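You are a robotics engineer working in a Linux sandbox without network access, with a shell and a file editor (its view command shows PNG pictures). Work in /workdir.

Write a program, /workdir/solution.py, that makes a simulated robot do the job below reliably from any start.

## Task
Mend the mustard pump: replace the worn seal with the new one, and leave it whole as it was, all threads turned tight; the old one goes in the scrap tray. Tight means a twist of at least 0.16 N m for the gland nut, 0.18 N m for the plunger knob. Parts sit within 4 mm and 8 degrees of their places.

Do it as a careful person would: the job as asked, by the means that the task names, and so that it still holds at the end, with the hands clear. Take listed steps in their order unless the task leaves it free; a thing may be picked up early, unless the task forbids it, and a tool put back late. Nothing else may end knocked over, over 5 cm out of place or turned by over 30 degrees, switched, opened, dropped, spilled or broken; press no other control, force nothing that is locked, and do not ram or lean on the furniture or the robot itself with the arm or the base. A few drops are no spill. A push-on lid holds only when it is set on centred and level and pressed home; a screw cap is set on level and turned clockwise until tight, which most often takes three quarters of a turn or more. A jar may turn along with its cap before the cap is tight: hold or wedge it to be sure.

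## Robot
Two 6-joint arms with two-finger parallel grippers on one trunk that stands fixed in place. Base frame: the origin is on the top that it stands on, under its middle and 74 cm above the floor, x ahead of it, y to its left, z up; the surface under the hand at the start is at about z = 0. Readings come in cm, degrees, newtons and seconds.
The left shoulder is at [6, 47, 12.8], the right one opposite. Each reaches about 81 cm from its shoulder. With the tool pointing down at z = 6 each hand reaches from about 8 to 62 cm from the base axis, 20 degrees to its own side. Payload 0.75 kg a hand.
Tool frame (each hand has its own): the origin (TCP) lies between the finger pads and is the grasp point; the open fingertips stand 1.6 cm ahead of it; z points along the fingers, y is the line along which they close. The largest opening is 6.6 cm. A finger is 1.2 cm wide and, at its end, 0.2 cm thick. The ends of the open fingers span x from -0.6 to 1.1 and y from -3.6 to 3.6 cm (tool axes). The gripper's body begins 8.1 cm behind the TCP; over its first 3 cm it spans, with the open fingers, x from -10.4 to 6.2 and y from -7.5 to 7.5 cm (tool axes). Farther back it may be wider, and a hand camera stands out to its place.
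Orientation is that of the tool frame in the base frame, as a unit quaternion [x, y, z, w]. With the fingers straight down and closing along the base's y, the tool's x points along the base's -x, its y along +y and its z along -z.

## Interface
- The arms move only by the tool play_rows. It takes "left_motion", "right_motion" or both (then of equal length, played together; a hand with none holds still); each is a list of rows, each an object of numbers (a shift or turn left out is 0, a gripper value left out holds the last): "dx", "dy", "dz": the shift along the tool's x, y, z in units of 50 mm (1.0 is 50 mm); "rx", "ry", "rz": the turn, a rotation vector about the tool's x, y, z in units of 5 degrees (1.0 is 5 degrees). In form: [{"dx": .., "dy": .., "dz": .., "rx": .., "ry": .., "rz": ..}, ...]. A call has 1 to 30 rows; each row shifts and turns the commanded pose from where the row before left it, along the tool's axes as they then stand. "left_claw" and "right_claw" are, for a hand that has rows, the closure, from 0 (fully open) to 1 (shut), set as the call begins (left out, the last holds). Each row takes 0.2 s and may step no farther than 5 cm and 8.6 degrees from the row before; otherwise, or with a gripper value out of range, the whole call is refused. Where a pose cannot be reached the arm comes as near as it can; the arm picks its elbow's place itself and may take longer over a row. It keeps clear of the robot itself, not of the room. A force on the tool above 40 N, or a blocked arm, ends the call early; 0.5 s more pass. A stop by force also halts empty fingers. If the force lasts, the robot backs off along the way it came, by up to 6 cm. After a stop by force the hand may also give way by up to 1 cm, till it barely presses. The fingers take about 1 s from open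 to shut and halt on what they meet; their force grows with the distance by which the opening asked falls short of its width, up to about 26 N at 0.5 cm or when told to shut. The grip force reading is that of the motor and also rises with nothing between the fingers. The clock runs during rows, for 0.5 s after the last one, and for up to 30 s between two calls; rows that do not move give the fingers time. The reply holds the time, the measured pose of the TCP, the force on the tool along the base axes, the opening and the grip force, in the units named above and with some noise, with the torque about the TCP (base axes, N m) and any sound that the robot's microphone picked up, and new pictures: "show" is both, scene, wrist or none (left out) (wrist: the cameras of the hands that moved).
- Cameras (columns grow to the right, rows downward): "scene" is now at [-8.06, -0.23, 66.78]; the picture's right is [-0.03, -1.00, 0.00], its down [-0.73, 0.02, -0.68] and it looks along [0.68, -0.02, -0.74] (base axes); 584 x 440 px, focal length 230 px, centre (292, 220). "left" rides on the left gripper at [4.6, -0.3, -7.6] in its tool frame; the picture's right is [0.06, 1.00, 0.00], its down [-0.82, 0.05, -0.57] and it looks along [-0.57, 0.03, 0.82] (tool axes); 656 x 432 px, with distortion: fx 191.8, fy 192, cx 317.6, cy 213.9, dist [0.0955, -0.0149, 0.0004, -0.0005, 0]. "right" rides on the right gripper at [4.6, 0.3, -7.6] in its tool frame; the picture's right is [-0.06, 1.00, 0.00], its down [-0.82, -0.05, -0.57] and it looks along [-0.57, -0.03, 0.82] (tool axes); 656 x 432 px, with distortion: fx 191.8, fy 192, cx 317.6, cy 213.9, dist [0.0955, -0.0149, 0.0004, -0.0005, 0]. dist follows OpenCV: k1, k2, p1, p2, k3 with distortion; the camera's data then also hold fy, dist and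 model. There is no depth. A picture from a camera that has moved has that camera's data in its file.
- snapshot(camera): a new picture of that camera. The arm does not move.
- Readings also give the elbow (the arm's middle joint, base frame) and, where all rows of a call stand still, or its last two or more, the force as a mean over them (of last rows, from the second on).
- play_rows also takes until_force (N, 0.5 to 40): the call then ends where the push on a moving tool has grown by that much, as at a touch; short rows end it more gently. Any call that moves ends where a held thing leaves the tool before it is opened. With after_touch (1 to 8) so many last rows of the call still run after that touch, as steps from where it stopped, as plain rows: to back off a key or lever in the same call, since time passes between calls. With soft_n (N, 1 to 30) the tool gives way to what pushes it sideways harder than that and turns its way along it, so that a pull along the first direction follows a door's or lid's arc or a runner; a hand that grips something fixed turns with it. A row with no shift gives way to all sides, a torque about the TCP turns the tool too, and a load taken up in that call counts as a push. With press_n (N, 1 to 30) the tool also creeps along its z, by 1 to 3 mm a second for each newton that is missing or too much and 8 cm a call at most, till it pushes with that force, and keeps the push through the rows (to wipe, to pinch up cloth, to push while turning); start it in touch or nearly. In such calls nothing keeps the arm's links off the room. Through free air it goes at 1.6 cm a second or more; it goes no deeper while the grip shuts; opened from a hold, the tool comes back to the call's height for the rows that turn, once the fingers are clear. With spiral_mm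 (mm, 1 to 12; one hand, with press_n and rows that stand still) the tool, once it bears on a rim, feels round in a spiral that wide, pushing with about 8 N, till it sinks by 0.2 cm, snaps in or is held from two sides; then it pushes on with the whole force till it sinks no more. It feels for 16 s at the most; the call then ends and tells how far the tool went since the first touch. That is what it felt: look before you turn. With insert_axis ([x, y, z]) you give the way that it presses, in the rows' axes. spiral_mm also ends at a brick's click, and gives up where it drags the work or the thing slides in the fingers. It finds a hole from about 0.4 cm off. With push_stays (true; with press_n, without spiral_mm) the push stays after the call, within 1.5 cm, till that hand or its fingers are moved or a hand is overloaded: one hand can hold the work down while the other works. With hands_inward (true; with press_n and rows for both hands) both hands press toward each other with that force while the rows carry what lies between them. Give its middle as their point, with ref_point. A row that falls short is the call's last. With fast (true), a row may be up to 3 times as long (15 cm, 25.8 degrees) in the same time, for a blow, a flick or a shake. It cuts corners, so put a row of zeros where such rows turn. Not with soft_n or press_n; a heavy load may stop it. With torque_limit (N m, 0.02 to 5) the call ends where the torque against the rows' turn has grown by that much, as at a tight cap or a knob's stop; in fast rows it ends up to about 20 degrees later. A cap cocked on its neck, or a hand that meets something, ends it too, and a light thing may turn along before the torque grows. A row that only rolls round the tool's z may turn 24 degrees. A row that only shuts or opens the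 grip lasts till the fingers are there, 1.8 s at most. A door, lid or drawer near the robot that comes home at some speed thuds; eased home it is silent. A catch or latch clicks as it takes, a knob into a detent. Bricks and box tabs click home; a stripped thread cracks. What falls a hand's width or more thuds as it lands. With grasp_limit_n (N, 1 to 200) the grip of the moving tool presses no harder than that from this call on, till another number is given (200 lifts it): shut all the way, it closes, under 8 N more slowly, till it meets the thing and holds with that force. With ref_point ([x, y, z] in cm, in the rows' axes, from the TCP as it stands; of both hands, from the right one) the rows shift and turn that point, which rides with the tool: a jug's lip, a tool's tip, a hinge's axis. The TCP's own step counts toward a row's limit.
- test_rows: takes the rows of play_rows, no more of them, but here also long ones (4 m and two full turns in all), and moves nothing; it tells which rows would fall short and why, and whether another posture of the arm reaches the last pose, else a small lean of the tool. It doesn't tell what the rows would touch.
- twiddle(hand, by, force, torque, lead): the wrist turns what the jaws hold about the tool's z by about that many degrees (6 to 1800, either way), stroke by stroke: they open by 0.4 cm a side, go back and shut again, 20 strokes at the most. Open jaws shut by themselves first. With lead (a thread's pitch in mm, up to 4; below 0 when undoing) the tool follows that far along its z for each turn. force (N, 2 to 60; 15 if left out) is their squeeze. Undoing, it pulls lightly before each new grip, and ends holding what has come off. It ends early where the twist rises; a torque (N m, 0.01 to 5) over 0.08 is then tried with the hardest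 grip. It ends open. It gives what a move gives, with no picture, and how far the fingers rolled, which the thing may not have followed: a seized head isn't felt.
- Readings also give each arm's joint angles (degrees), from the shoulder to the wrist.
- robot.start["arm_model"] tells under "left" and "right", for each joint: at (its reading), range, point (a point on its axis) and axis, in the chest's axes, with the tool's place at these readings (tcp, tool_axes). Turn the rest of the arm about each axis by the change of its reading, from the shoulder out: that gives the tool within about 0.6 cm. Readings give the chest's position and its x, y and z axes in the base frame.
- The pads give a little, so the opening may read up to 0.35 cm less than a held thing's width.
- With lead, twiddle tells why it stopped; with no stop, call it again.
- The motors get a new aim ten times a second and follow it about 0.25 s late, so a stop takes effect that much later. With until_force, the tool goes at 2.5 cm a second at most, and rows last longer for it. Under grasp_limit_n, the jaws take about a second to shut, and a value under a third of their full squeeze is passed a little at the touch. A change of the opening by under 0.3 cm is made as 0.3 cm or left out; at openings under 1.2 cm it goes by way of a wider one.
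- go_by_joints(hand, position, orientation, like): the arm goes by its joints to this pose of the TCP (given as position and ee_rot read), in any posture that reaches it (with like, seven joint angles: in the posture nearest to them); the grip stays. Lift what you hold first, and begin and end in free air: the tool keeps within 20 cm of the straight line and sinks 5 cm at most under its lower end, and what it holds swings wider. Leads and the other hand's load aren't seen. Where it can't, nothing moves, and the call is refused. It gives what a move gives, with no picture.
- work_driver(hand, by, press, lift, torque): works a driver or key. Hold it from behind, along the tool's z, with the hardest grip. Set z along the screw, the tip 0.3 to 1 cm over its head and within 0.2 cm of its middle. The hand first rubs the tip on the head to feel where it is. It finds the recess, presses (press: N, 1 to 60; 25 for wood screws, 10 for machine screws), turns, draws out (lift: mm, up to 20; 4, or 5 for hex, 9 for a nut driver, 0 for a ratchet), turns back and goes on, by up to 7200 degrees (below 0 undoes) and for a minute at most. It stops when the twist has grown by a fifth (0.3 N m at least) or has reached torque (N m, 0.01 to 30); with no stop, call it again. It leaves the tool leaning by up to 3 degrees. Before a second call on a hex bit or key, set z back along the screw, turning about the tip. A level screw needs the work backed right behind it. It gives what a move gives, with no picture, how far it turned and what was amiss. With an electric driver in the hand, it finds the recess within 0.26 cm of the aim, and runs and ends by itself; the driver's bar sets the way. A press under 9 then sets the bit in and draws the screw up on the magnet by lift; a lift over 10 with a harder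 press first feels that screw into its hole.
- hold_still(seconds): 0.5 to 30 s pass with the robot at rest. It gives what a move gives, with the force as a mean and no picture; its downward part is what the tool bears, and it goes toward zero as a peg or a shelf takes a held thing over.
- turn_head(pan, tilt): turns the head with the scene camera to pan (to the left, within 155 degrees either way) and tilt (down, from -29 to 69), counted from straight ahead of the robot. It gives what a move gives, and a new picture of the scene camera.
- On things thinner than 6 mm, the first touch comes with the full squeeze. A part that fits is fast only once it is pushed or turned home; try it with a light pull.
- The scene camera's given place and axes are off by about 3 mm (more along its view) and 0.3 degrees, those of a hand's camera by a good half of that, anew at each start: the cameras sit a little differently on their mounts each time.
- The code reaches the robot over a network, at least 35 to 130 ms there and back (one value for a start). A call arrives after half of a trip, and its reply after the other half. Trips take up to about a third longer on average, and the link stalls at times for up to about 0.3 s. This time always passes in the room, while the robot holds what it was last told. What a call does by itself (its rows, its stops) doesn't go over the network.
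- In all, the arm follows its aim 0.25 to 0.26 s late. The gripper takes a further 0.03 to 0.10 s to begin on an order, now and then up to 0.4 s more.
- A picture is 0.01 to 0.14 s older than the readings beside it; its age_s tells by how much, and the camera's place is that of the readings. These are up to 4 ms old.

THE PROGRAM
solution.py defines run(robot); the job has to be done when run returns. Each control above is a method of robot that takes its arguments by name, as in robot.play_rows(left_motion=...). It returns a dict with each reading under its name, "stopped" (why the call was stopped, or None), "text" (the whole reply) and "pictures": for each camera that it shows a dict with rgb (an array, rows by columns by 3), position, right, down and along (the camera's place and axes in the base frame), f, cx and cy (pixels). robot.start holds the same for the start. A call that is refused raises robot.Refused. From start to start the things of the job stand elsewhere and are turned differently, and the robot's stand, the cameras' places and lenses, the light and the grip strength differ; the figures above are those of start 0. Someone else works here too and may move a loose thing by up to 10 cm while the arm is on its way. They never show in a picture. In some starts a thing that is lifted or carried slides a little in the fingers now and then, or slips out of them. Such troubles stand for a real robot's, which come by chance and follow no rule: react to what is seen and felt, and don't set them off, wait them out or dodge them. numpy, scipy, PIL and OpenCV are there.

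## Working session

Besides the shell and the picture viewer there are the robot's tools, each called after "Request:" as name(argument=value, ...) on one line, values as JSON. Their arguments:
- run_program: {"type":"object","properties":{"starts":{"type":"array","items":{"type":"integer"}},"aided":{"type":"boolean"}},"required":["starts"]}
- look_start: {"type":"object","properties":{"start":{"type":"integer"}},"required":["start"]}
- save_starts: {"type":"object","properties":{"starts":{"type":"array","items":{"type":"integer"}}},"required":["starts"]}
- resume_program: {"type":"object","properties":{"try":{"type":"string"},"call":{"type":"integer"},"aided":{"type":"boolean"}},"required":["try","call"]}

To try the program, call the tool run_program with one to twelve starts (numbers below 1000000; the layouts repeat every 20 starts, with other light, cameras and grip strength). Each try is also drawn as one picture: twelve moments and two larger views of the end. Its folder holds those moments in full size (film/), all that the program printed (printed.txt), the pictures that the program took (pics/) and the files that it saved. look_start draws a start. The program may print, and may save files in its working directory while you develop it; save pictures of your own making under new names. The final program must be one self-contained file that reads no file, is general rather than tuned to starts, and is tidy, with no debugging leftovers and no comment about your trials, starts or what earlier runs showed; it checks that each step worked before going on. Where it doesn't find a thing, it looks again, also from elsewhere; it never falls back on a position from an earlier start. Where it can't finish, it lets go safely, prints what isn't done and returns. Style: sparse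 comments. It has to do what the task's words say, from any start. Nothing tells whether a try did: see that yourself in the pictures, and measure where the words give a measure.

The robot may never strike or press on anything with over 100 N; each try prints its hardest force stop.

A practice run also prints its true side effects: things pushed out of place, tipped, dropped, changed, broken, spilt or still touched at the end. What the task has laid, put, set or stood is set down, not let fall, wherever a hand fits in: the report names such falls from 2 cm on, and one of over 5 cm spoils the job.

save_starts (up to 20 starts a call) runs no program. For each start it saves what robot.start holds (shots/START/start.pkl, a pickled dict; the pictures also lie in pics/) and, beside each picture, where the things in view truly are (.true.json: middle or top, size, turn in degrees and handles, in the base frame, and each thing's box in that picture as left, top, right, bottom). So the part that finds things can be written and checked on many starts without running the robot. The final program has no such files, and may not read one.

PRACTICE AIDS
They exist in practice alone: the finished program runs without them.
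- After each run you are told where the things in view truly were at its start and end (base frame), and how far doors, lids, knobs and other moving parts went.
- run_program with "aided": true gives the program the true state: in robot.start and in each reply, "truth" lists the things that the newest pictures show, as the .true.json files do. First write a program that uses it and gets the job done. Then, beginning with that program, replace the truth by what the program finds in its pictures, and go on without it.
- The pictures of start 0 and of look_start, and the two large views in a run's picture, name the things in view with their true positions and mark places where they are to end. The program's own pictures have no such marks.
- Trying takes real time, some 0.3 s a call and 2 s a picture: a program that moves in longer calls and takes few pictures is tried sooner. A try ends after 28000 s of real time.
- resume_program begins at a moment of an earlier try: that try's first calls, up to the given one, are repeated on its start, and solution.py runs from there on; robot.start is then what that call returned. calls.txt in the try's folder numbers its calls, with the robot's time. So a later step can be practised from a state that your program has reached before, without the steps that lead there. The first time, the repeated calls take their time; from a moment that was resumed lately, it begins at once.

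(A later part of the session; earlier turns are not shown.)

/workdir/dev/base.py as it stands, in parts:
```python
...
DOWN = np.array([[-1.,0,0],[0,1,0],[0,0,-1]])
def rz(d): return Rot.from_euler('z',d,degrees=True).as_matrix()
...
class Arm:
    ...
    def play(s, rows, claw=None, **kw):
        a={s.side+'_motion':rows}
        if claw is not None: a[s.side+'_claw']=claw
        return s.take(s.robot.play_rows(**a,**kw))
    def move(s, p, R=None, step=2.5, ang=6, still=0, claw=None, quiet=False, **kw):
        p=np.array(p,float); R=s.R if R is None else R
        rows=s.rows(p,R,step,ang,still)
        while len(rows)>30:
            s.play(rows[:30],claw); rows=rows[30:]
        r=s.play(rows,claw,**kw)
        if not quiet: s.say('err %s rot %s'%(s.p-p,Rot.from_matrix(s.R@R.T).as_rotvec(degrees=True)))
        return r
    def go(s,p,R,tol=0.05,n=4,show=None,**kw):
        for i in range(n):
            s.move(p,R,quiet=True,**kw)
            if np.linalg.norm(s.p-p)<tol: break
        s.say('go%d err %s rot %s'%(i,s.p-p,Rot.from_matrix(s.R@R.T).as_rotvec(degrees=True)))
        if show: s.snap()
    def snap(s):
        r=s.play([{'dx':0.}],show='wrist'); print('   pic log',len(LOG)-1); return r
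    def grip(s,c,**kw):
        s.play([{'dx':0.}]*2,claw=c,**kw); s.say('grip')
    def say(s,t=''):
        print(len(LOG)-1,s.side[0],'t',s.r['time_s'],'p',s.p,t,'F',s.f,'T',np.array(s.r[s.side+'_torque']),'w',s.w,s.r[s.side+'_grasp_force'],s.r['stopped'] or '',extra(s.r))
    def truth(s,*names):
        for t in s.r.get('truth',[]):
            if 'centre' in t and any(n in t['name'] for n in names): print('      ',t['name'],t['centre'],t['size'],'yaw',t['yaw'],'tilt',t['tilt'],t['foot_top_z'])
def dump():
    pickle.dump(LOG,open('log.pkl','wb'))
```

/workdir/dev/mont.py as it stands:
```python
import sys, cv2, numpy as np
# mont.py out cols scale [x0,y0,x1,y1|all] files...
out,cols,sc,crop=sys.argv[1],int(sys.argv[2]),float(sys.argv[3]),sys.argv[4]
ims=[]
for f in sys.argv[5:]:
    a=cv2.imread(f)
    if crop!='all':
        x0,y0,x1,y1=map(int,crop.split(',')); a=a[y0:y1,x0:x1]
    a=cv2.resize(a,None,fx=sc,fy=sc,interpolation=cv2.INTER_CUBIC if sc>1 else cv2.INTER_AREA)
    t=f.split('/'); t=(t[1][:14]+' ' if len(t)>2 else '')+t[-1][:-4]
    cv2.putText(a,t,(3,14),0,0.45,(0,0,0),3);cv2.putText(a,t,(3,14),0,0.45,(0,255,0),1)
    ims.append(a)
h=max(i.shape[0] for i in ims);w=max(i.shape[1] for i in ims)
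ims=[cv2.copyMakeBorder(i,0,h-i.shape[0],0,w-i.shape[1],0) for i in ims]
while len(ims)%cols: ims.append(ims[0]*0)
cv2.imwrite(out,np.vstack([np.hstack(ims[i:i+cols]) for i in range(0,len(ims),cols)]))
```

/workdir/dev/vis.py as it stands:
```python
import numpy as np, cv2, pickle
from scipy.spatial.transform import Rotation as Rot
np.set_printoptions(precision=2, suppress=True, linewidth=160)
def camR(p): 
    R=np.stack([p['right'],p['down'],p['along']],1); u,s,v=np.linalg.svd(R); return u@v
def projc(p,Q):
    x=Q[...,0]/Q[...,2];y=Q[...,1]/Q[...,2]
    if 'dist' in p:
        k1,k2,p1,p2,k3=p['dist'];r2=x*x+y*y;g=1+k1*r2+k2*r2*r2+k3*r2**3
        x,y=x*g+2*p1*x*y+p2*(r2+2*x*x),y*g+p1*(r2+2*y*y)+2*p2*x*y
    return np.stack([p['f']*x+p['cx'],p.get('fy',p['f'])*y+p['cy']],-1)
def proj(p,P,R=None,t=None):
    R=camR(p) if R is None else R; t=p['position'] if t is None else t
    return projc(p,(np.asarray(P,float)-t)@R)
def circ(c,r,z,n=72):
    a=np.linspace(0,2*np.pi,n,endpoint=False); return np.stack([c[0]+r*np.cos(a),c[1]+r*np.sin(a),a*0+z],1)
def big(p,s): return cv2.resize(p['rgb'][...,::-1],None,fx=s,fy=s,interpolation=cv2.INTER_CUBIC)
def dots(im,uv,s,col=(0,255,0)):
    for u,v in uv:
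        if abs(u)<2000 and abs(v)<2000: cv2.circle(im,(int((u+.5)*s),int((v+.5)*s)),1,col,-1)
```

Request:
run_program(starts=[0], aided=true)

```text
start 0: the program ran to its end; ended at 91 s after 68 calls; force stops 0; side effects: pump knob is still touched; picture: runs/003_start0/film.png
truly, at the start (base frame, cm): new seal middle [36.1, -32.2, 0.5], turned -52.0 degrees; return spring middle [29.5, -3.0, 17.3], turned -90.0 degrees; gland nut middle [29.5, -3.0, 13.4], turned -90.0 degrees; plunger knob middle [29.5, -3.0, 20.4], turned -90.0 degrees; scrap tray top [26.5, 25.0, 0.4], turned -90.0 degrees; mustard pump middle [27.3, -3.0, 10.4], turned -90.0 degrees; peg board middle [26.5, -27.0, 0.8], turned -90.0 degrees; leaflet middle [60.4, -23.6, 13.3], turned -98.0 degrees; scrap tray middle [26.5, 25.0, 1.3], turned -90.0 degrees
truly, at the end (base frame, cm): new seal middle [36.1, -32.2, 0.5], turned -52.0 degrees; return spring middle [29.5, -3.0, 17.3], turned -90.0 degrees; gland nut middle [29.5, -3.0, 13.4], turned -90.0 degrees; plunger knob middle [29.5, -3.0, 20.5], turned 121.0 degrees; scrap tray top [26.5, 25.0, 0.4], turned -90.0 degrees; mustard pump middle [27.2, -3.0, 10.4], turned -90.0 degrees; peg board middle [26.5, -27.0, 0.8], turned -90.0 degrees; scrap tray middle [26.5, 25.0, 1.3], turned -90.0 degrees; leaflet middle [60.4, -23.6, 13.3], turned -98.0 degrees
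1 r t 1.6 p [ 29.34 -10.97  26.47] err [-0.16  0.03  0.47] rot [0.34 0.   0.23] F [0.9 1.6 5.4] T [-0.21  0.28  0.04] w 6.6 0.0  
5 r t 5.4 p [29.57 -2.87 24.55] go3 err [ 0.07  0.13 -0.45] rot [-0.34  0.34 -0.34] F [10.  18.1  6.4] T [ 0.13 -0.02  0.03] w 6.6 0.0  
   pic log 6
0 1 [ 0.  -0.1  0.2] [ 0.1 -0.1  0.2] [-0.1 -0.4  0.4] [ 1.5 -0.3  4.2] [ 0.3 -0.2  0.2] [ 0.6 -0.5  0.2] [ 0.6 -0.6  5.5] [ 1.1 -0.8  1.4] [-11.1 -18.4 -11.8]
0 -1 [ 0.2 -0.1  0. ] [0. 0. 0.] [-0.1  0.2 -3.9] [-1.1  0.3 -2. ] [ 0.1  0.5 -1.5] [-1.2  0.7  0.1] [-0.7 -0.2 -1.7] [-0.8  0.8 -2.5] [12.9 23.8 11.4]
1 1 [-1.4  0.5  0.7] [0.  0.  3.1] [-0.8  0.4  3. ] [ 0.  -0.1  1.6] [0.  0.4 2.1] [0.  1.7 0.1] [0.2 1.5 1.1] [-0.1  0.1 -0.3] [ -8.4 -16.   -8.9]
1 -1 [0.  0.1 0. ] [-0.1  0.2 -2.4] [ 0.4  0.6 -7.2] [-0.3 -0.3 -2.4] [-0.1 -0.9 -0.3] [-0.5 -0.8  0.8] [ 0.3 -1.3 -0.2] [ 0.2 -0.5  0. ] [12.5 25.  11.5]
2 1 [-0.2 -0.5  1.1] [0.  0.  0.2] [-0.6 -1.1  0.7] [ 0.  -0.3  2.2] [-0.3 -0.5  1.8] [-0.1 -0.1  4.5] [-0.2 -0.5  1.4] [-0.5 -1.1  7.7] [ -9.2 -19.1 -11.1]
2 -1 [ 0.1  0.1 -0.2] [0.3 0.8 0.1] [ 0.4  1.  -4.2] [ 0.4  0.2 -5.2] [ 0.2  0.2 -1.8] [ 0.1  0.3 -4.4] [ 0.   0.2 -0.6] [ 0.4  0.5 -2.3] [ 9.9 20.9 10.9]
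58 r t 47.0 p [29.51 -3.14 24.1 ] go3 err [ 0.01 -0.14  0.6 ] rot [ 0.46  0.   -0.11] F [ -7.6 -12.4  -9.8] T [ 0.27 -0.26 -0.02] w 6.6 0.1  
   pic log 59
61 r t 49.5 p [29.53 -2.97 21.19] go1 err [ 0.03  0.03 -0.01] rot [ 0.   -0.11  0.  ] F [11.3 21.9  7.6] T [-0.11  0.18  0.06] w 6.6 0.1  
   pic log 62
63 r t 52.5 p [29.51 -2.98 21.23] grip F [11.8 21.7  6.7] T [-0.47  0.24  0.04] w 4.12 15.5  
   pic log 64
       plunger knob [29.5, -3.0, 20.4] [4.2, 4.2, 2.1] yaw -90.0 tilt 0 [19.3, 21.4]
       mustard pump [27.3, -3.0, 10.4] [12.0, 16.5, 20.8] yaw -90.0 tilt 0 [0.0, 20.8]
65 r t 63.6 p [29.58 -3.07 21.32] tw F [ -6.  -10.6  -5.9] T [ 0.29 -0.17  0.  ] w 6.33 0.0  fingers rolled: -180.0 | strokes: 2
   pic log 66
       plunger knob [29.5, -3.0, 20.4] [4.2, 4.2, 2.1] yaw 90.0 tilt 0 [19.4, 21.5]
       mustard pump [27.2, -3.0, 10.4] [12.0, 16.5, 20.8] yaw -90.0 tilt 0 [0.0, 20.8]
67 r t 90.7 p [29.5  -3.06 21.43] tw F [0.9 1.5 0.4] T [-0.06  0.06 -0.03] w 4.1 17.1 the arm has no room for the strokes fingers rolled: -33.0 | strokes: 4 | stopped: the arm has no room for the strokes
   pic log 68
       plunger knob [29.5, -3.0, 20.5] [4.2, 4.2, 2.1] yaw 121.0 tilt 0 [19.4, 21.5]
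       mustard pump [27.2, -3.0, 10.4] [12.0, 16.5, 20.8] yaw -90.0 tilt 0 [0.0, 20.8]
```

```bash
cd /workdir; cat runs/003*/printed.txt
```

```text
1 r t 1.6 p [ 29.34 -10.97  26.47] err [-0.16  0.03  0.47] rot [0.34 0.   0.23] F [0.9 1.6 5.4] T [-0.21  0.28  0.04] w 6.6 0.0  
5 r t 5.4 p [29.57 -2.87 24.55] go3 err [ 0.07  0.13 -0.45] rot [-0.34  0.34 -0.34] F [10.  18.1  6.4] T [ 0.13 -0.02  0.03] w 6.6 0.0  
   pic log 6
0 1 [ 0.  -0.1  0.2] [ 0.1 -0.1  0.2] [-0.1 -0.4  0.4] [ 1.5 -0.3  4.2] [ 0.3 -0.2  0.2] [ 0.6 -0.5  0.2] [ 0.6 -0.6  5.5] [ 1.1 -0.8  1.4] [-11.1 -18.4 -11.8]
0 -1 [ 0.2 -0.1  0. ] [0. 0. 0.] [-0.1  0.2 -3.9] [-1.1  0.3 -2. ] [ 0.1  0.5 -1.5] [-1.2  0.7  0.1] [-0.7 -0.2 -1.7] [-0.8  0.8 -2.5] [12.9 23.8 11.4]
1 1 [-1.4  0.5  0.7] [0.  0.  3.1] [-0.8  0.4  3. ] [ 0.  -0.1  1.6] [0.  0.4 2.1] [0.  1.7 0.1] [0.2 1.5 1.1] [-0.1  0.1 -0.3] [ -8.4 -16.   -8.9]
1 -1 [0.  0.1 0. ] [-0.1  0.2 -2.4] [ 0.4  0.6 -7.2] [-0.3 -0.3 -2.4] [-0.1 -0.9 -0.3] [-0.5 -0.8  0.8] [ 0.3 -1.3 -0.2] [ 0.2 -0.5  0. ] [12.5 25.  11.5]
2 1 [-0.2 -0.5  1.1] [0.  0.  0.2] [-0.6 -1.1  0.7] [ 0.  -0.3  2.2] [-0.3 -0.5  1.8] [-0.1 -0.1  4.5] [-0.2 -0.5  1.4] [-0.5 -1.1  7.7] [ -9.2 -19.1 -11.1]
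2 -1 [ 0.1  0.1 -0.2] [0.3 0.8 0.1] [ 0.4  1.  -4.2] [ 0.4  0.2 -5.2] [ 0.2  0.2 -1.8] [ 0.1  0.3 -4.4] [ 0.   0.2 -0.6] [ 0.4  0.5 -2.3] [ 9.9 20.9 10.9]
58 r t 47.0 p [29.51 -3.14 24.1 ] go3 err [ 0.01 -0.14  0.6 ] rot [ 0.46  0.   -0.11] F [ -7.6 -12.4  -9.8] T [ 0.27 -0.26 -0.02] w 6.6 0.1  
   pic log 59
61 r t 49.5 p [29.53 -2.97 21.19] go1 err [ 0.03  0.03 -0.01] rot [ 0.   -0.11  0.  ] F [11.3 21.9  7.6] T [-0.11  0.18  0.06] w 6.6 0.1  
   pic log 62
63 r t 52.5 p [29.51 -2.98 21.23] grip F [11.8 21.7  6.7] T [-0.47  0.24  0.04] w 4.12 15.5  
   pic log 64
       plunger knob [29.5, -3.0, 20.4] [4.2, 4.2, 2.1] yaw -90.0 tilt 0 [19.3, 21.4]
       mustard pump [27.3, -3.0, 10.4] [12.0, 16.5, 20.8] yaw -90.0 tilt 0 [0.0, 20.8]
65 r t 63.6 p [29.58 -3.07 21.32] tw F [ -6.  -10.6  -5.9] T [ 0.29 -0.17  0.  ] w 6.33 0.0  fingers rolled: -180.0 | strokes: 2
   pic log 66
       plunger knob [29.5, -3.0, 20.4] [4.2, 4.2, 2.1] yaw 90.0 tilt 0 [19.4, 21.5]
       mustard pump [27.2, -3.0, 10.4] [12.0, 16.5, 20.8] yaw -90.0 tilt 0 [0.0, 20.8]
67 r t 90.7 p [29.5  -3.06 21.43] tw F [0.9 1.5 0.4] T [-0.06  0.06 -0.03] w 4.1 17.1 the arm has no room for the strokes fingers rolled: -33.0 | strokes: 4 | stopped: the arm has no room for the strokes
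   pic log 68
       plunger knob [29.5, -3.0, 20.5] [4.2, 4.2, 2.1] yaw 121.0 tilt 0 [19.4, 21.5]
       mustard pump [27.2, -3.0, 10.4] [12.0, 16.5, 20.8] yaw -90.0 tilt 0 [0.0, 20.8]
```

```bash
cd /workdir; python3 -c "
import pickle
L=pickle.load(open('runs/003_start0/log.pkl','rb'))
for i in (64,65,66,67,68): print(i,' | '.join(l for l in L[i]['text'].split('\n') if not l.startswith(('left','chest','head'))),'\n')
"; ls runs/003_start0/pics; P=runs/003_start0/pics; python3 dev/mont.py /tmp/a.png 3 1 all $(ls $P/*_right.png | tail -6)
```

```text
64 time_s: 53.2 | right_position: [29.51, -2.98, 21.23] | right_ee_rot: [0.0, 1.0, 0.001, 0.002] | right_force: [10.5, 21.5, 5.7] | right_mean force: [11.53, 21.13, 6.08] | right_torque: [-0.54, 0.26, 0.01] | right_grip_width: 4.12 | right_grasp_force: 15.2 | right_joint angles: [61.9, 30.6, 0.0, 48.7, -0.1, 100.6, 61.9] | right_elbow: [15.6, -29.02, 35.6] | right joints allow a turn about the tool's z of: [110.0, -230.0] 

65 time_s: 63.6 | right_position: [29.58, -3.07, 21.32] | right_ee_rot: [1.0, -0.004, 0.002, 0.0] | right_force: [-6.0, -10.6, -5.9] | right_mean force: [-5.87, -11.12, -6.58] | right_torque: [0.29, -0.17, 0.0] | right_grip_width: 6.33 | right_grasp_force: 0.0 | right_joint angles: [61.9, 30.5, 0.0, 48.6, -0.3, 100.8, -117.9] | right_elbow: [15.59, -29.11, 35.59] | fingers rolled: -180.0 | strokes: 2 

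66 time_s: 64.4 | right_position: [29.58, -3.07, 21.33] | right_ee_rot: [1.0, -0.004, 0.002, 0.0] | right_force: [-5.7, -10.0, -5.7] | right_mean force: [-5.53, -10.17, -5.97] | right_torque: [0.28, -0.16, 0.02] | right_grip_width: 6.33 | right_grasp_force: 0.0 | right_joint angles: [61.9, 30.5, 0.0, 48.6, -0.3, 100.8, -117.9] | right_elbow: [15.59, -29.11, 35.59] | right joints allow a turn about the tool's z of: [290.0, -50.0] 

67 time_s: 90.7 | right_position: [29.5, -3.06, 21.43] | right_ee_rot: [0.878, 0.479, 0.002, 0.002] | right_force: [0.9, 1.5, 0.4] | right_torque: [-0.06, 0.06, -0.03] | right_grip_width: 4.1 | right_grasp_force: 17.1 | right_joint angles: [62.0, 30.5, 0.0, 48.3, -0.3, 101.0, -175.3] | right_elbow: [15.59, -28.99, 35.6] | fingers rolled: -33.0 | strokes: 4 | stopped: the arm has no room for the strokes 

68 time_s: 91.5 | right_position: [29.5, -3.06, 21.43] | right_ee_rot: [0.878, 0.479, 0.002, 0.002] | right_force: [1.6, 1.5, 0.3] | right_mean force: [1.02, 1.07, 0.93] | right_torque: [0.01, 0.07, -0.01] | right_grip_width: 4.1 | right_grasp_force: 15.8 | right_joint angles: [62.0, 30.5, 0.0, 48.3, -0.3, 101.0, -175.3] | right_elbow: [15.59, -28.99, 35.6] | right joints allow a turn about the tool's z of: [350.0, 0.0] 

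000_left.json
000_left.png
000_right.json
000_right.png
000_scene.json
000_scene.png
007_right.json
007_right.png
067_right.json
067_right.png
071_right.json
071_right.png
073_right.json
073_right.png
076_right.json
076_right.png
079_right.json
079_right.png
```

View /tmp/a.png

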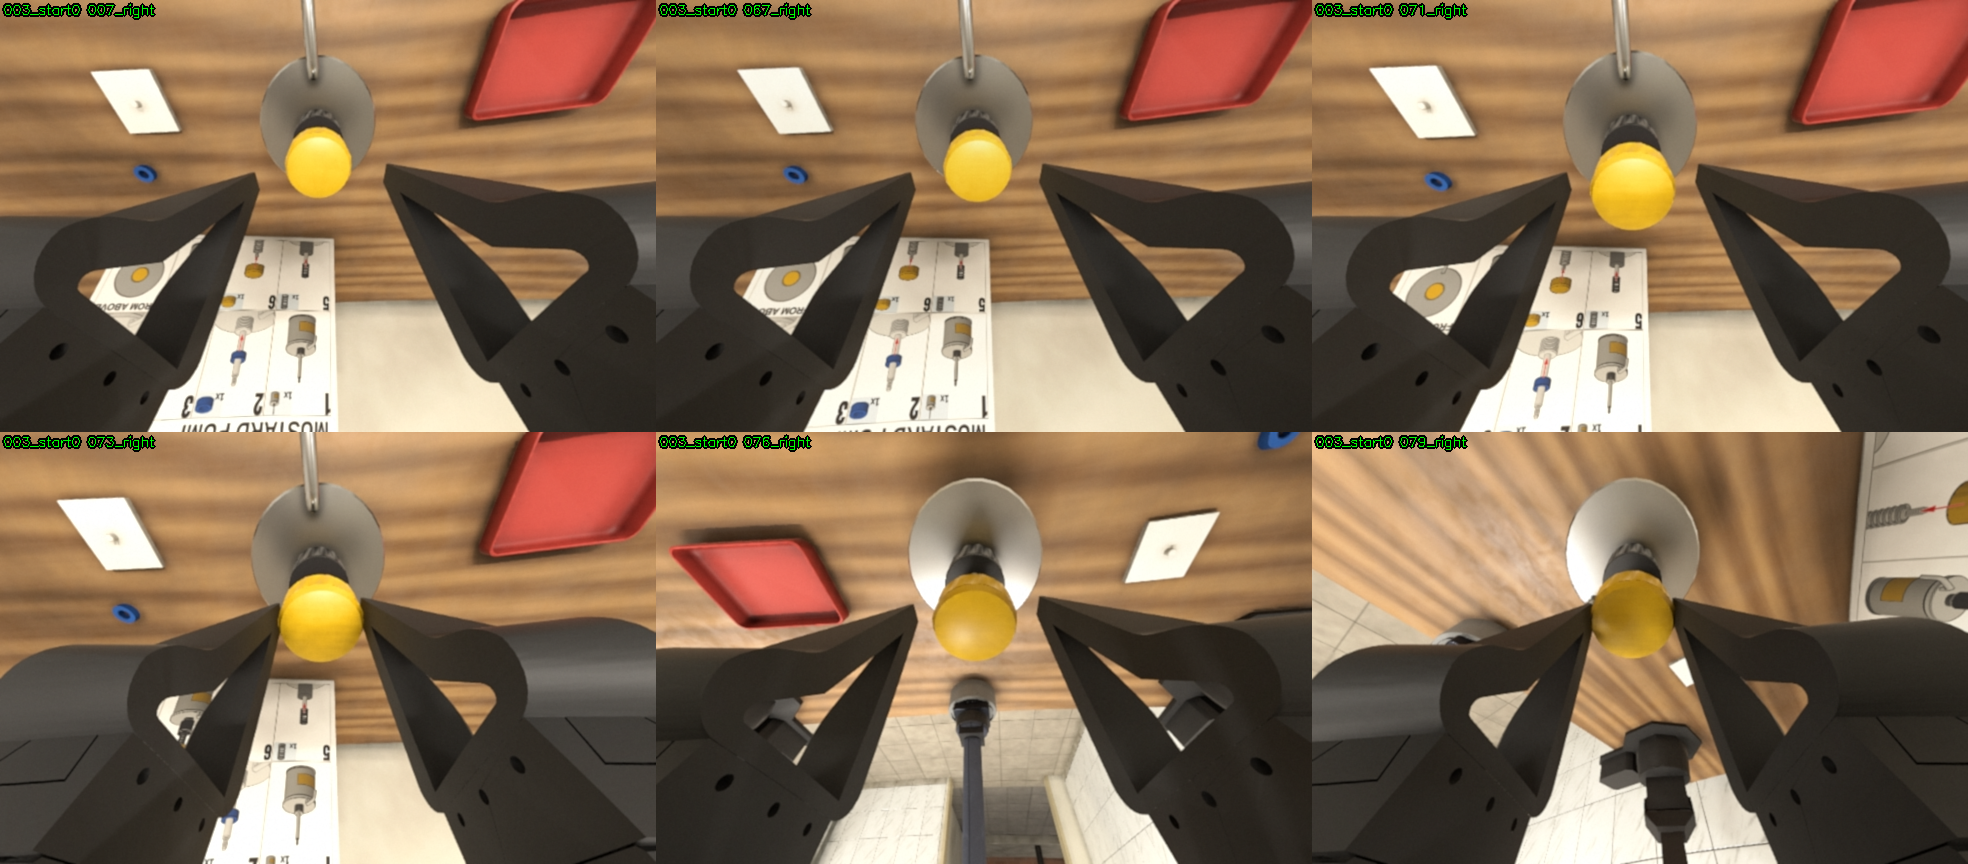

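```bash
cd /workdir; cat > dev/kin.py <<'EOF'
import numpy as np
from scipy.spatial.transform import Rotation as Rot
class Kin:
    def __init__(s,start,side):
        m=start['arm_model'][side]; k=[0,1,3,4,5,6]
        C=np.array(start['chest axes']).T; o=np.array([0,0,12.8])
        s.q0=np.array(m['at'])[k]; s.lim=np.array(m['range'])[k]
        s.pt=np.array(m['point'])[k]+o; a=np.array(m['axis'])[k]; s.ax=a/np.linalg.norm(a,axis=1)[:,None]
        s.p0=np.array(m['tcp'])+o; s.R0=Rot.from_matrix(np.array(m['tool_axes']).T).as_matrix()
    def fk(s,q):
        R=np.eye(3);t=np.zeros(3);P=[];A=[]
        for i in range(6):
            P.append(R@s.pt[i]+t);A.append(R@s.ax[i])
            Q=Rot.from_rotvec(s.ax[i]*(q[i]-s.q0[i]),degrees=True).as_matrix()
            t=t+R@(s.pt[i]-Q@s.pt[i]);R=R@Q
        p=R@s.p0+t;A=np.array(A)
        return p,R@s.R0,np.vstack([np.cross(A,p-np.array(P)).T*np.pi/180,A.T])
    def ik(s,p,R,q):
        q=np.array(q,float)
        for i in range(50):
            pp,RR,J=s.fk(q);e=np.r_[p-pp,Rot.from_matrix(R@RR.T).as_rotvec(degrees=True)]
            if np.abs(e).max()<1e-4:break
            d=np.linalg.solve(J.T@J+1e-4*np.eye(6),J.T@e);q+=d*min(1,15/np.abs(d).max())
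        return q
EOF
cat > /tmp/o.py <<'EOF'
import sys; sys.path.insert(0,'/workdir/dev')
from vis import *; from kin import *
L=pickle.load(open('runs/002_start0/log.pkl','rb'))
K=Kin(L[0],'right')
for r in L:
    q=np.array(r['right_joint angles'])[[0,1,3,4,5,6]]
    p,R,J=K.fk(q);Rm=Rot.from_quat(r['right_ee_rot']).as_matrix()
    tau=np.r_[np.array(r['right_force'])*0.01*180/np.pi,r['right_torque']]@J
    print(q,np.array(r['right_position'])-p,Rot.from_matrix(Rm@R.T).as_rotvec(degrees=True),'tau',tau)
EOF
python3 /tmp/o.py
cat > dev/e3.py <<'EOF'
def run(robot):
    A=Arm(robot,'right');K=Kin(robot.start,'right')
    C=[A.p.copy(),A.R.copy()];D=[]
    def to(p,R,still=0):
        mp,mR=A.p,A.R
        A.p,A.R=C
        rows=A.rows(p,R,still=still)
        A.play(rows);C[:]=[p,R];D.append((p,R,A.r))
    to(np.array([29.5,-11,26]),DOWN)
    to(np.array([29.5,-3,24]),DOWN)
    q=K.ik(C[0],C[1],np.array(A.r['right_joint angles'])[[0,1,3,4,5,6]])
    to(np.array([27.5,-5,26]),DOWN)
    q=K.ik(C[0],C[1],q)
    for j in range(6):
        for sg,n in ((1,6),(-1,12),(1,12),(-1,6)):
            for i in range(n):
                q[j]+=sg*0.2
                p,R,_=K.fk(q);to(p,R)
    pickle.dump((robot.start,D),open('id.pkl','wb'))
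EOF
cat dev/base.py dev/kin.py dev/e3.py > solution.py
```

```text
[ 50.   11.2  53.7   0.1 115.8  49.8] [-0.02  0.01  0.01] [ 0.02 -0.01  0.14] tau [ 0.16 -0.03  0.18  0.03  0.17 -0.02]
[ 50.   11.2  53.7   0.3 115.8  49.8] [-0.    0.    0.01] [-0.1  -0.04  0.06] tau [ 0.07 -0.44 -0.27 -0.02  0.13  0.04]
[ 50.   11.2  53.7   0.3 115.8  49.8] [-0.  0. -0.] [-0.1  -0.04  0.06] tau [-0.04 -0.42 -0.42 -0.08 -0.05  0.02]
[ 59.5  36.3  18.3   0.1 125.7  59.2] [-0.01  0.02 -0.02] [-0.02  0.05  0.03] tau [-0.37  0.43  1.24 -0.05  1.72 -0.12]
[ 59.5  36.3  18.2   0.1 125.7  59.2] [-0.02  0.02 -0.07] [-0.1  -0.01  0.03] tau [ 0.17  0.08  0.76  0.13  1.22 -0.07]
[ 59.5  28.1  43.6   0.1 109.5  59.3] [-0.03 -0.   -0.05] [-0.05  0.04  0.04] tau [-0.07 -1.66 -5.29  0.09 -4.49 -0.06]
[ 59.5  26.4  50.3   0.  104.5  59.3] [-0.05  0.02 -0.04] [-0.    0.01  0.07] tau [-0.17 -1.11 -5.14  0.02 -4.26 -0.01]
[ 59.6  26.5  44.5   0.  109.1 104.4] [ 0.   -0.01 -0.04] [ 0.01  0.02 -0.08] tau [0.09 1.32 2.6  0.02 1.83 0.01]
[ 59.6  26.5  44.4   0.1 109.3  14.7] [ 0.03  0.02 -0.04] [ 0.15 -0.    0.03] tau [-0.05  2.16  4.44 -0.11  3.16  0.05]
[ 50.2   3.8  78.6   0.1  98.4 -39.4] [-0.02  0.02  0.  ] [0.02 0.06 0.03] tau [ 0.03 -0.02 -4.01 -0.05 -2.74  0.03]
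[ 50.2   3.5  93.6   0.1  83.2 -39.5] [-0.    0.03  0.02] [ 0.04 -0.02  0.03] tau [ 0.01 -0.5  -2.52 -0.09 -1.19  0.02]
[ 50.2   5.1 102.1   0.1  72.4 -39.7] [-0.02  0.01  0.01] [-0.02 -0.06  0.02] tau [ 0.23 -1.64 -1.25  0.19  0.29  0.03]
[ 38.6 -13.5 124.4   0.5  69.4  38. ] [ 0.04 -0.01  0.01] [ 0.05 -0.13  0.08] tau [ 0.13 -0.06 -2.88 -0.03 -1.78 -0.06]
[ 45.  -11.6 138.8   0.2  52.1  44.9] [-0.01  0.01  0.03] [-0.04  0.09  0.07] tau [-0.25 -1.19 -1.74 -0.07 -0.06  0.06]
[ 20.7   3.6 122.4   0.4  54.   20.4] [ 0.02 -0.01  0.02] [ 0.04 -0.06 -0.02] tau [ 0.05  0.58  3.07 -0.1   1.38 -0.02]
[33.4  0.6 93.5  0.3 85.9 33.2] [-0.01  0.04 -0.01] [ 0.09 -0.   -0.02] tau [-0.07  1.22  3.84 -0.    1.64 -0.02]
[ 35.6  -0.2 106.  -16.8  55.4  43. ] [ 0.02 -0.   -0.03] [-0.   -0.09 -0.08] tau [ 0.46 -0.29 -3.65 -0.1  -2.    0.1 ]
```

Request:
run_program(starts=[0,8])

```text
start 0: the program ran to its end; ended at 173 s after 219 calls; force stops 0; side effects: none; picture: runs/004_start0/film.png
truly, at the start (base frame, cm): new seal middle [36.1, -32.2, 0.5], turned -52.0 degrees; return spring middle [29.5, -3.0, 17.3], turned -90.0 degrees; gland nut middle [29.5, -3.0, 13.4], turned -90.0 degrees; plunger knob middle [29.5, -3.0, 20.4], turned -90.0 degrees; scrap tray top [26.5, 25.0, 0.4], turned -90.0 degrees; mustard pump middle [27.3, -3.0, 10.4], turned -90.0 degrees; peg board middle [26.5, -27.0, 0.8], turned -90.0 degrees; leaflet middle [60.4, -23.6, 13.3], turned -98.0 degrees; scrap tray middle [26.5, 25.0, 1.3], turned -90.0 degrees
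truly, at the end (base frame, cm): new seal middle [36.1, -32.2, 0.5], turned -52.0 degrees; return spring middle [29.5, -3.0, 17.3], turned -90.0 degrees; gland nut middle [29.5, -3.0, 13.4], turned -90.0 degrees; plunger knob middle [29.5, -3.0, 20.4], turned -90.0 degrees; scrap tray top [26.5, 25.0, 0.4], turned -90.0 degrees; mustard pump middle [27.3, -3.0, 10.4], turned -90.0 degrees; peg board middle [26.5, -27.0, 0.8], turned -90.0 degrees; scrap tray middle [26.5, 25.0, 1.3], turned -90.0 degrees; leaflet middle [60.4, -23.6, 13.3], turned -98.0 degrees

start 8: the program ran to its end; ended at 168 s after 219 calls; force stops 0; side effects: none; picture: runs/004_start8/film.png
truly, at the start (base frame, cm): new seal middle [30.5, -16.2, 0.5], turned -64.0 degrees; return spring middle [29.5, -3.0, 17.3], turned -90.0 degrees; gland nut middle [29.5, -3.0, 13.4], turned -90.0 degrees; plunger knob middle [29.5, -3.0, 20.4], turned -90.0 degrees; scrap tray top [26.5, 25.0, 0.4], turned -90.0 degrees; mustard pump middle [27.3, -3.0, 10.4], turned -90.0 degrees; scrap tray middle [26.5, 25.0, 1.3], turned -90.0 degrees; peg board middle [26.5, -27.0, 0.8], turned -90.0 degrees
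truly, at the end (base frame, cm): new seal middle [30.5, -16.2, 0.5], turned -64.0 degrees; return spring middle [29.5, -3.0, 17.3], turned -90.0 degrees; gland nut middle [29.5, -3.0, 13.4], turned -90.0 degrees; plunger knob middle [29.5, -3.0, 20.4], turned -90.0 degrees; scrap tray top [26.5, 25.0, 0.4], turned -90.0 degrees; mustard pump middle [27.3, -3.0, 10.4], turned -90.0 degrees; peg board middle [26.5, -27.0, 0.8], turned -90.0 degrees; scrap tray middle [26.5, 25.0, 1.3], turned -90.0 degrees
```

```bash
cd /workdir; python3 -c "import matplotlib; print(matplotlib.__version__)"; cat > /tmp/o.py <<'EOF'
import sys; sys.path.insert(0,'/workdir/dev')
from vis import *; from kin import *
im=np.full((1000,1800,3),255,np.uint8)
for n,st in enumerate((0,8)):
    S,D=pickle.load(open(f'runs/004_start{st}/id.pkl','rb'))
    K=Kin(S,'right');QC=[];Q=[];T=[]
    for p,R,r in D:
        q=np.array(r['right_joint angles'])[[0,1,3,4,5,6]]
        QC.append(K.ik(p,R,q));Q.append(q);J=K.fk(q)[2]
        T.append(np.r_[np.array(r['right_force'])*0.01*180/np.pi,r['right_torque']]@J)
    QC,Q,T=map(np.array,(QC,Q,T))
    for j in range(6):
        sl=slice(3+36*j,3+36*(j+1))
        e=(QC-Q)[sl,j]
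        print(st,j,'cmd-q',np.round(e[4:30],1));print('     tau',np.round(T[sl,j][4:30],1), 'kp',np.polyfit(e,T[sl,j],1))
EOF
python3 /tmp/o.py
```

```text
0 0 cmd-q [ 0.2  0.1 -0.1 -0.2 -0.2 -0.1 -0.3 -0.1 -0.1 -0.1 -0.1 -0.  -0.1 -0.1  0.1  0.1  0.1  0.2  0.2  0.1  0.1 -0.1 -0.  -0.1 -0.1 -0.1]
     tau [ 0.  -0.2  0.5  0.4  0.5  0.2  0.2  0.3 -0.3 -0.2  0.1  0.2 -0.   0.2  0.2 -0.  -0.7  0.4 -0.3  0.  -0.1 -0.1 -0.2  0.2  0.1 -0.2] kp [-0.53  0.05]
0 1 cmd-q [ 0.4  0.6  0.4  0.2 -0.1 -0.3 -0.5 -0.6 -0.8 -0.9 -1.  -1.2 -1.3 -1.4 -1.2 -0.9 -0.7 -0.5 -0.3 -0.1  0.1  0.3  0.5  0.7  0.8  0.8]
     tau [-0.5 -1.4  1.9  2.5  1.4 -1.2  0.6 -0.8  0.5 -1.3  0.2  0.4  0.2  2.3 -0.4 -1.  -1.4 -0.   2.  -1.6 -1.8  1.1 -0.1 -2.1  0.2 -0.6] kp [-0.03  0.1 ]
0 2 cmd-q [ 0.3  0.5  0.3  0.1 -0.1  0.1 -0.1 -0.2 -0.4 -0.6 -0.8 -0.9 -0.5 -0.7 -0.5 -0.3 -0.1  0.1 -0.2 -0.1  0.1  0.1  0.1 -0.1  0.1  0.3]
     tau [-3.1 -1.   1.5  3.9  0.5  3.7  0.5  3.3 -3.5  2.2 -3.1  2.4  3.3 -4.5  0.4 -0.9  0.4 -2.4 -3.8  1.3 -2.6 -1.4 -3.3 -3.7 -0.2 -2.9] kp [ 0.09 -0.34]
0 3 cmd-q [ 0.3  0.4  0.2  0.   0.   0.1  0.  -0.1 -0.3 -0.2 -0.3 -0.1  0.1 -0.1  0.1  0.3  0.5  0.1  0.3  0.5  0.1  0.3  0.4  0.1  0.3  0.4]
     tau [-0.1 -0.1  0.  -0.   0.1 -0.   0.1 -0.   0.2  0.1  0.   0.1  0.   0.1  0.  -0.   0.1 -0.2  0.  -0.3 -0.1 -0.  -0.1 -0.1 -0.   0.1] kp [-0.26  0.03]
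0 4 cmd-q [ 0.2  0.4  0.1 -0.2 -0.2 -0.3 -0.2 -0.4  0.  -0.2 -0.2 -0.4 -0.6 -0.4 -0.2  0.   0.2  0.4  0.   0.2  0.4  0.   0.   0.2  0.1  0.3]
     tau [ 0.5 -0.3 -0.3  2.  -0.8 -0.4  0.2  0.1 -2.  -0.6 -0.8  1.5  1.7  1.4  0.2 -0.1 -0.  -2.1  1.1 -0.7 -1.   2.4  1.  -2.5 -1.6 -1.3] kp [-2.83 -0.04]
0 5 cmd-q [ 0.2  0.  -0.2 -0.1 -0.3 -0.3 -0.5 -0.3 -0.1 -0.3 -0.2 -0.4 -0.3 -0.5 -0.1  0.1  0.1  0.3  0.2  0.4  0.2  0.2  0.4  0.3  0.2  0.4]
     tau [ 0. -0. -0.  0.  0.  0.  0.  0.  0. -0. -0.  0.  0.  0.  0.  0. -0. -0. -0. -0. -0. -0.  0. -0. -0. -0.] kp [-0.05  0.  ]
8 0 cmd-q [ 0.2  0.2 -0.  -0.2 -0.2 -0.2 -0.2 -0.2 -0.2 -0.1 -0.2 -0.1 -0.  -0.1  0.1  0.3  0.3  0.3  0.3  0.3  0.3  0.3  0.3  0.2  0.3  0.2]
     tau [ 0.1 -0.3  0.2  0.1  0.2  0.6 -0.2  0.4  0.4  0.1  0.  -0.2  0.3  0.1  0.1  0.3 -0.   0.1 -0.1 -0.3 -0.2  0.1 -0.4  0.5  0.1 -0.3] kp [-0.62  0.09]
8 1 cmd-q [ 0.5  0.7  0.5  0.3  0.1 -0.1 -0.3 -0.5 -0.7 -0.8 -1.  -0.7 -0.9 -1.1 -0.7 -0.5 -0.3 -0.1  0.1  0.3  0.5  0.5  0.7  0.9  0.7  0.6]
     tau [-1.7 -1.4  0.9  1.5  1.9 -0.7  2.   0.6  2.4  1.   2.5 -1.4 -0.7  1.8 -0.2 -1.6 -1.6 -1.5  1.8  1.4 -0.7  2.  -1.1 -1.3  0.   0.3] kp [-0.51  0.29]
8 2 cmd-q [-0.3 -0.2 -0.4 -0.6 -0.7 -0.6 -0.8 -0.4 -0.2 -0.4 -0.5 -0.8 -0.8 -0.9 -0.7 -0.5 -0.5 -0.3 -0.1 -0.3 -0.1 -0.3 -0.1  0.1  0.2  0.4]
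     tau [-4.4 -4.  -4.  -1.6  2.6 -0.2  0.2  3.   3.1  2.1  0.7  1.   3.   1.2 -0.7 -1.2 -4.6 -1.  -2.8 -4.  -3.7 -3.4  1.8 -1.4 -2.3 -1.6] kp [-2.88 -1.96]
8 3 cmd-q [ 0.1  0.3 -0.2 -0.2 -0.4  0.  -0.2 -0.2 -0.2 -0.3 -0.3 -0.4 -0.3 -0.3 -0.1  0.1  0.   0.2  0.1  0.1  0.3  0.2  0.1  0.1  0.2  0.2]
     tau [-0.1 -0.  -0.   0.2  0.1 -0.   0.2  0.2 -0.   0.3  0.1  0.2  0.2 -0.   0.1  0.1 -0.2  0.1 -0.1 -0.1 -0.2 -0.1 -0.3 -0.  -0.3 -0.1] kp [-0.39 -0.01]
8 4 cmd-q [ 0.1  0.1  0.  -0.1 -0.1 -0.2 -0.3 -0.5 -0.6 -0.2 -0.4 -0.1 -0.4 -0.2  0.   0.2  0.4  0.6  0.6  0.5  0.4  0.3  0.5  0.3  0.   0.2]
     tau [ 1.1  1.8 -0.9  2.  -0.7  1.3  0.9  2.5  2.  -0.6 -0.1 -0.1  2.6  0.8  0.1 -0.2 -2.7 -2.3 -0.8  0.8  0.9  0.9 -0.   0.9  2.2 -0.6] kp [-2.43  0.47]
8 5 cmd-q [ 0.2  0.  -0.2 -0.2 -0.4 -0.2 -0.4 -0.2 -0.4 -0.2 -0.4 -0.3 -0.2 -0.4 -0.2  0.   0.2  0.2  0.3  0.2  0.2  0.4  0.3  0.2  0.4  0.2]
     tau [-0.1  0.   0.   0.1  0.   0.1  0.1  0.   0.   0.   0.1  0.   0.1  0.1  0.   0.1  0.   0.  -0.  -0.  -0.  -0.   0.   0.  -0.   0.1] kp [-0.08  0.01]Traceback (most recent call last):
  File "<string>", line 1, in <module>
    import matplotlib; print(matplotlib.__version__)
    ^^^^^^^^^^^^^^^^^
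ModuleNotFoundError: No module named 'matplotlib'
```

```bash
cd /workdir; cat > dev/e4.py <<'EOF'
def run(robot):
    A=Arm(robot,'right')
    c=np.array([29.5,-3,0])
    A.move(c+[0,-8,26],DOWN)
    A.move(c+[0,0,25],DOWN@rz(90))
    A.move(c+[0,0,23],DOWN@rz(90))
    A.go(c+[0,0,21.2],DOWN@rz(90),n=1)
    for i in range(8):
        A.grip(1,grasp_limit_n=20)
        for k in range(2):
            A.play([dict(rz=-3.,dz=-0.002)]*6);A.say('turn');A.truth('knob')
        A.snap();A.truth('knob','pump')
        z=A.p[2]
        A.play([dict(dz=-0.04)]*5);A.say('pull');A.snap();A.truth('knob','pump')
        t=[t for t in A.r['truth'] if 'knob' in t['name']][0]
        if t['centre'][2]>20.4+0.12*(i+1)+0.35: break
        A.play([dict(dz=0.04)]*5)
        A.grip(0.2)
        A.play([dict(rz=4.5)]*8)
    A.play([dict(dz=-0.1)]*4);A.say('lift');A.snap();A.truth('knob','pump')
    dump()
EOF
cat dev/base.py dev/e4.py > solution.py
```

```text
(no output)
```

Request:
run_program(starts=[0], aided=true)

```text
start 0: the program ran to its end; ended at 119 s after 78 calls; force stops 1, the hardest at 40 N; side effects: none; picture: runs/005_start0/film.png
truly, at the start (base frame, cm): new seal middle [36.1, -32.2, 0.5], turned -52.0 degrees; return spring middle [29.5, -3.0, 17.3], turned -90.0 degrees; gland nut middle [29.5, -3.0, 13.4], turned -90.0 degrees; plunger knob middle [29.5, -3.0, 20.4], turned -90.0 degrees; scrap tray top [26.5, 25.0, 0.4], turned -90.0 degrees; mustard pump middle [27.3, -3.0, 10.4], turned -90.0 degrees; peg board middle [26.5, -27.0, 0.8], turned -90.0 degrees; leaflet middle [60.4, -23.6, 13.3], turned -98.0 degrees; scrap tray middle [26.5, 25.0, 1.3], turned -90.0 degrees
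truly, at the end (base frame, cm): new seal middle [36.1, -32.2, 0.5], turned -52.0 degrees; return spring middle [28.6, -3.0, 17.3], turned -81.0 degrees; gland nut middle [28.6, -3.0, 13.4], turned -81.0 degrees; plunger knob middle [28.6, -3.0, 20.9], turned -104.0 degrees; scrap tray top [26.5, 25.0, 0.4], turned -90.0 degrees; mustard pump middle [26.4, -3.4, 10.4], turned -81.0 degrees; peg board middle [26.5, -27.0, 0.8], turned -90.0 degrees; scrap tray middle [26.5, 25.0, 1.3], turned -90.0 degrees; leaflet middle [60.4, -23.6, 13.3], turned -98.0 degrees
  ] w 4.1 17.3  stops so far: 1, the hardest at 40 N
       plunger knob [28.8, -3.0, 20.8] [4.2, 4.2, 2.1] yaw -7.0 tilt 0 [19.7, 21.8]
61 r t 93.9 p [28.7  -2.84 21.09] turn F [-1.   1.5  1.9] T [ 0.32 -0.2  -0.05] w 4.1 16.9  stops so far: 1, the hardest at 40 N
       plunger knob [28.6, -3.0, 20.8] [4.2, 4.2, 2.1] yaw 83.0 tilt 0 [19.8, 21.9]
   pic log 62
       plunger knob [28.6, -3.0, 20.8] [4.2, 4.2, 2.1] yaw 84.0 tilt 0 [19.8, 21.9]
       mustard pump [26.4, -3.4, 10.4] [12.0, 16.5, 20.8] yaw -81.0 tilt 0 [0.0, 20.8]
63 r t 96.2 p [28.71 -2.84 21.11] pull F [ -9.8 -16.2 -18.9] T [ 0.16 -0.19 -0.01] w 4.1 17.5  stops so far: 1, the hardest at 40 N
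   pic log 64
       plunger knob [28.6, -3.0, 20.8] [4.2, 4.2, 2.1] yaw 84.0 tilt 0 [19.8, 21.9]
       mustard pump [26.4, -3.4, 10.4] [12.0, 16.5, 20.8] yaw -81.0 tilt 0 [0.0, 20.8]
66 r t 100.6 p [28.67 -2.89 21.12] grip F [ -6.  -12.9  -7.9] T [ 0.29 -0.14 -0.01] w 5.3 0.1  stops so far: 1, the hardest at 40 N
68 r t 104.6 p [28.68 -2.93 20.53] grip F [-1.4  0.2 -0.2] T [-0.02  0.08  0.02] w 4.0 17.4  stops so far: 1, the hardest at 40 N
69 r t 106.3 p [28.6  -3.   20.56] turn F [-1.   0.3 -0.7] T [-0.05  0.03 -0.03] w 4.0 17.6  stops so far: 1, the hardest at 40 N
       plunger knob [28.6, -3.0, 20.8] [4.2, 4.2, 2.1] yaw 168.0 tilt 0 [19.8, 21.9]
70 r t 108.1 p [28.68 -3.07 20.63] turn F [-10.9 -16.3  -5.8] T [ 0.13 -0.46 -0.03] w 4.0 17.4  stops so far: 1, the hardest at 40 N
       plunger knob [28.6, -3.0, 20.9] [4.2, 4.2, 2.1] yaw -104.0 tilt 0 [19.8, 21.9]
   pic log 71
       plunger knob [28.6, -3.0, 20.9] [4.2, 4.2, 2.1] yaw -104.0 tilt 0 [19.8, 21.9]
       mustard pump [26.4, -3.4, 10.4] [12.0, 16.5, 20.8] yaw -81.0 tilt 0 [0.0, 20.8]
72 r t 110.7 p [28.71 -3.03 20.69] pull F [-13.1 -24.6 -18.7] T [ 0.28 -0.23  0.  ] w 4.0 16.9  stops so far: 1, the hardest at 40 N
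   pic log 73
       plunger knob [28.6, -3.0, 20.9] [4.2, 4.2, 2.1] yaw -104.0 tilt 0 [19.8, 21.9]
       mustard pump [26.4, -3.4, 10.4] [12.0, 16.5, 20.8] yaw -81.0 tilt 0 [0.0, 20.8]
75 r t 114.2 p [29.17 -3.15 20.68] grip F [5.3 8.  3.9] T [-0.29  0.15 -0.01] w 5.3 0.0  stops so far: 1, the hardest at 40 N
77 r t 117.8 p [29.16 -3.21 23.21] lift F [ -9.8 -18.5 -10. ] T [ 0.25 -0.23 -0.03] w 5.3 0.1  stops so far: 1, the hardest at 40 N
   pic log 78
       plunger knob [28.6, -3.0, 20.9] [4.2, 4.2, 2.1] yaw -104.0 tilt 0 [19.8, 21.9]
       mustard pump [26.4, -3.4, 10.4] [12.0, 16.5, 20.8] yaw -81.0 tilt 0 [0.0, 20.8]
```

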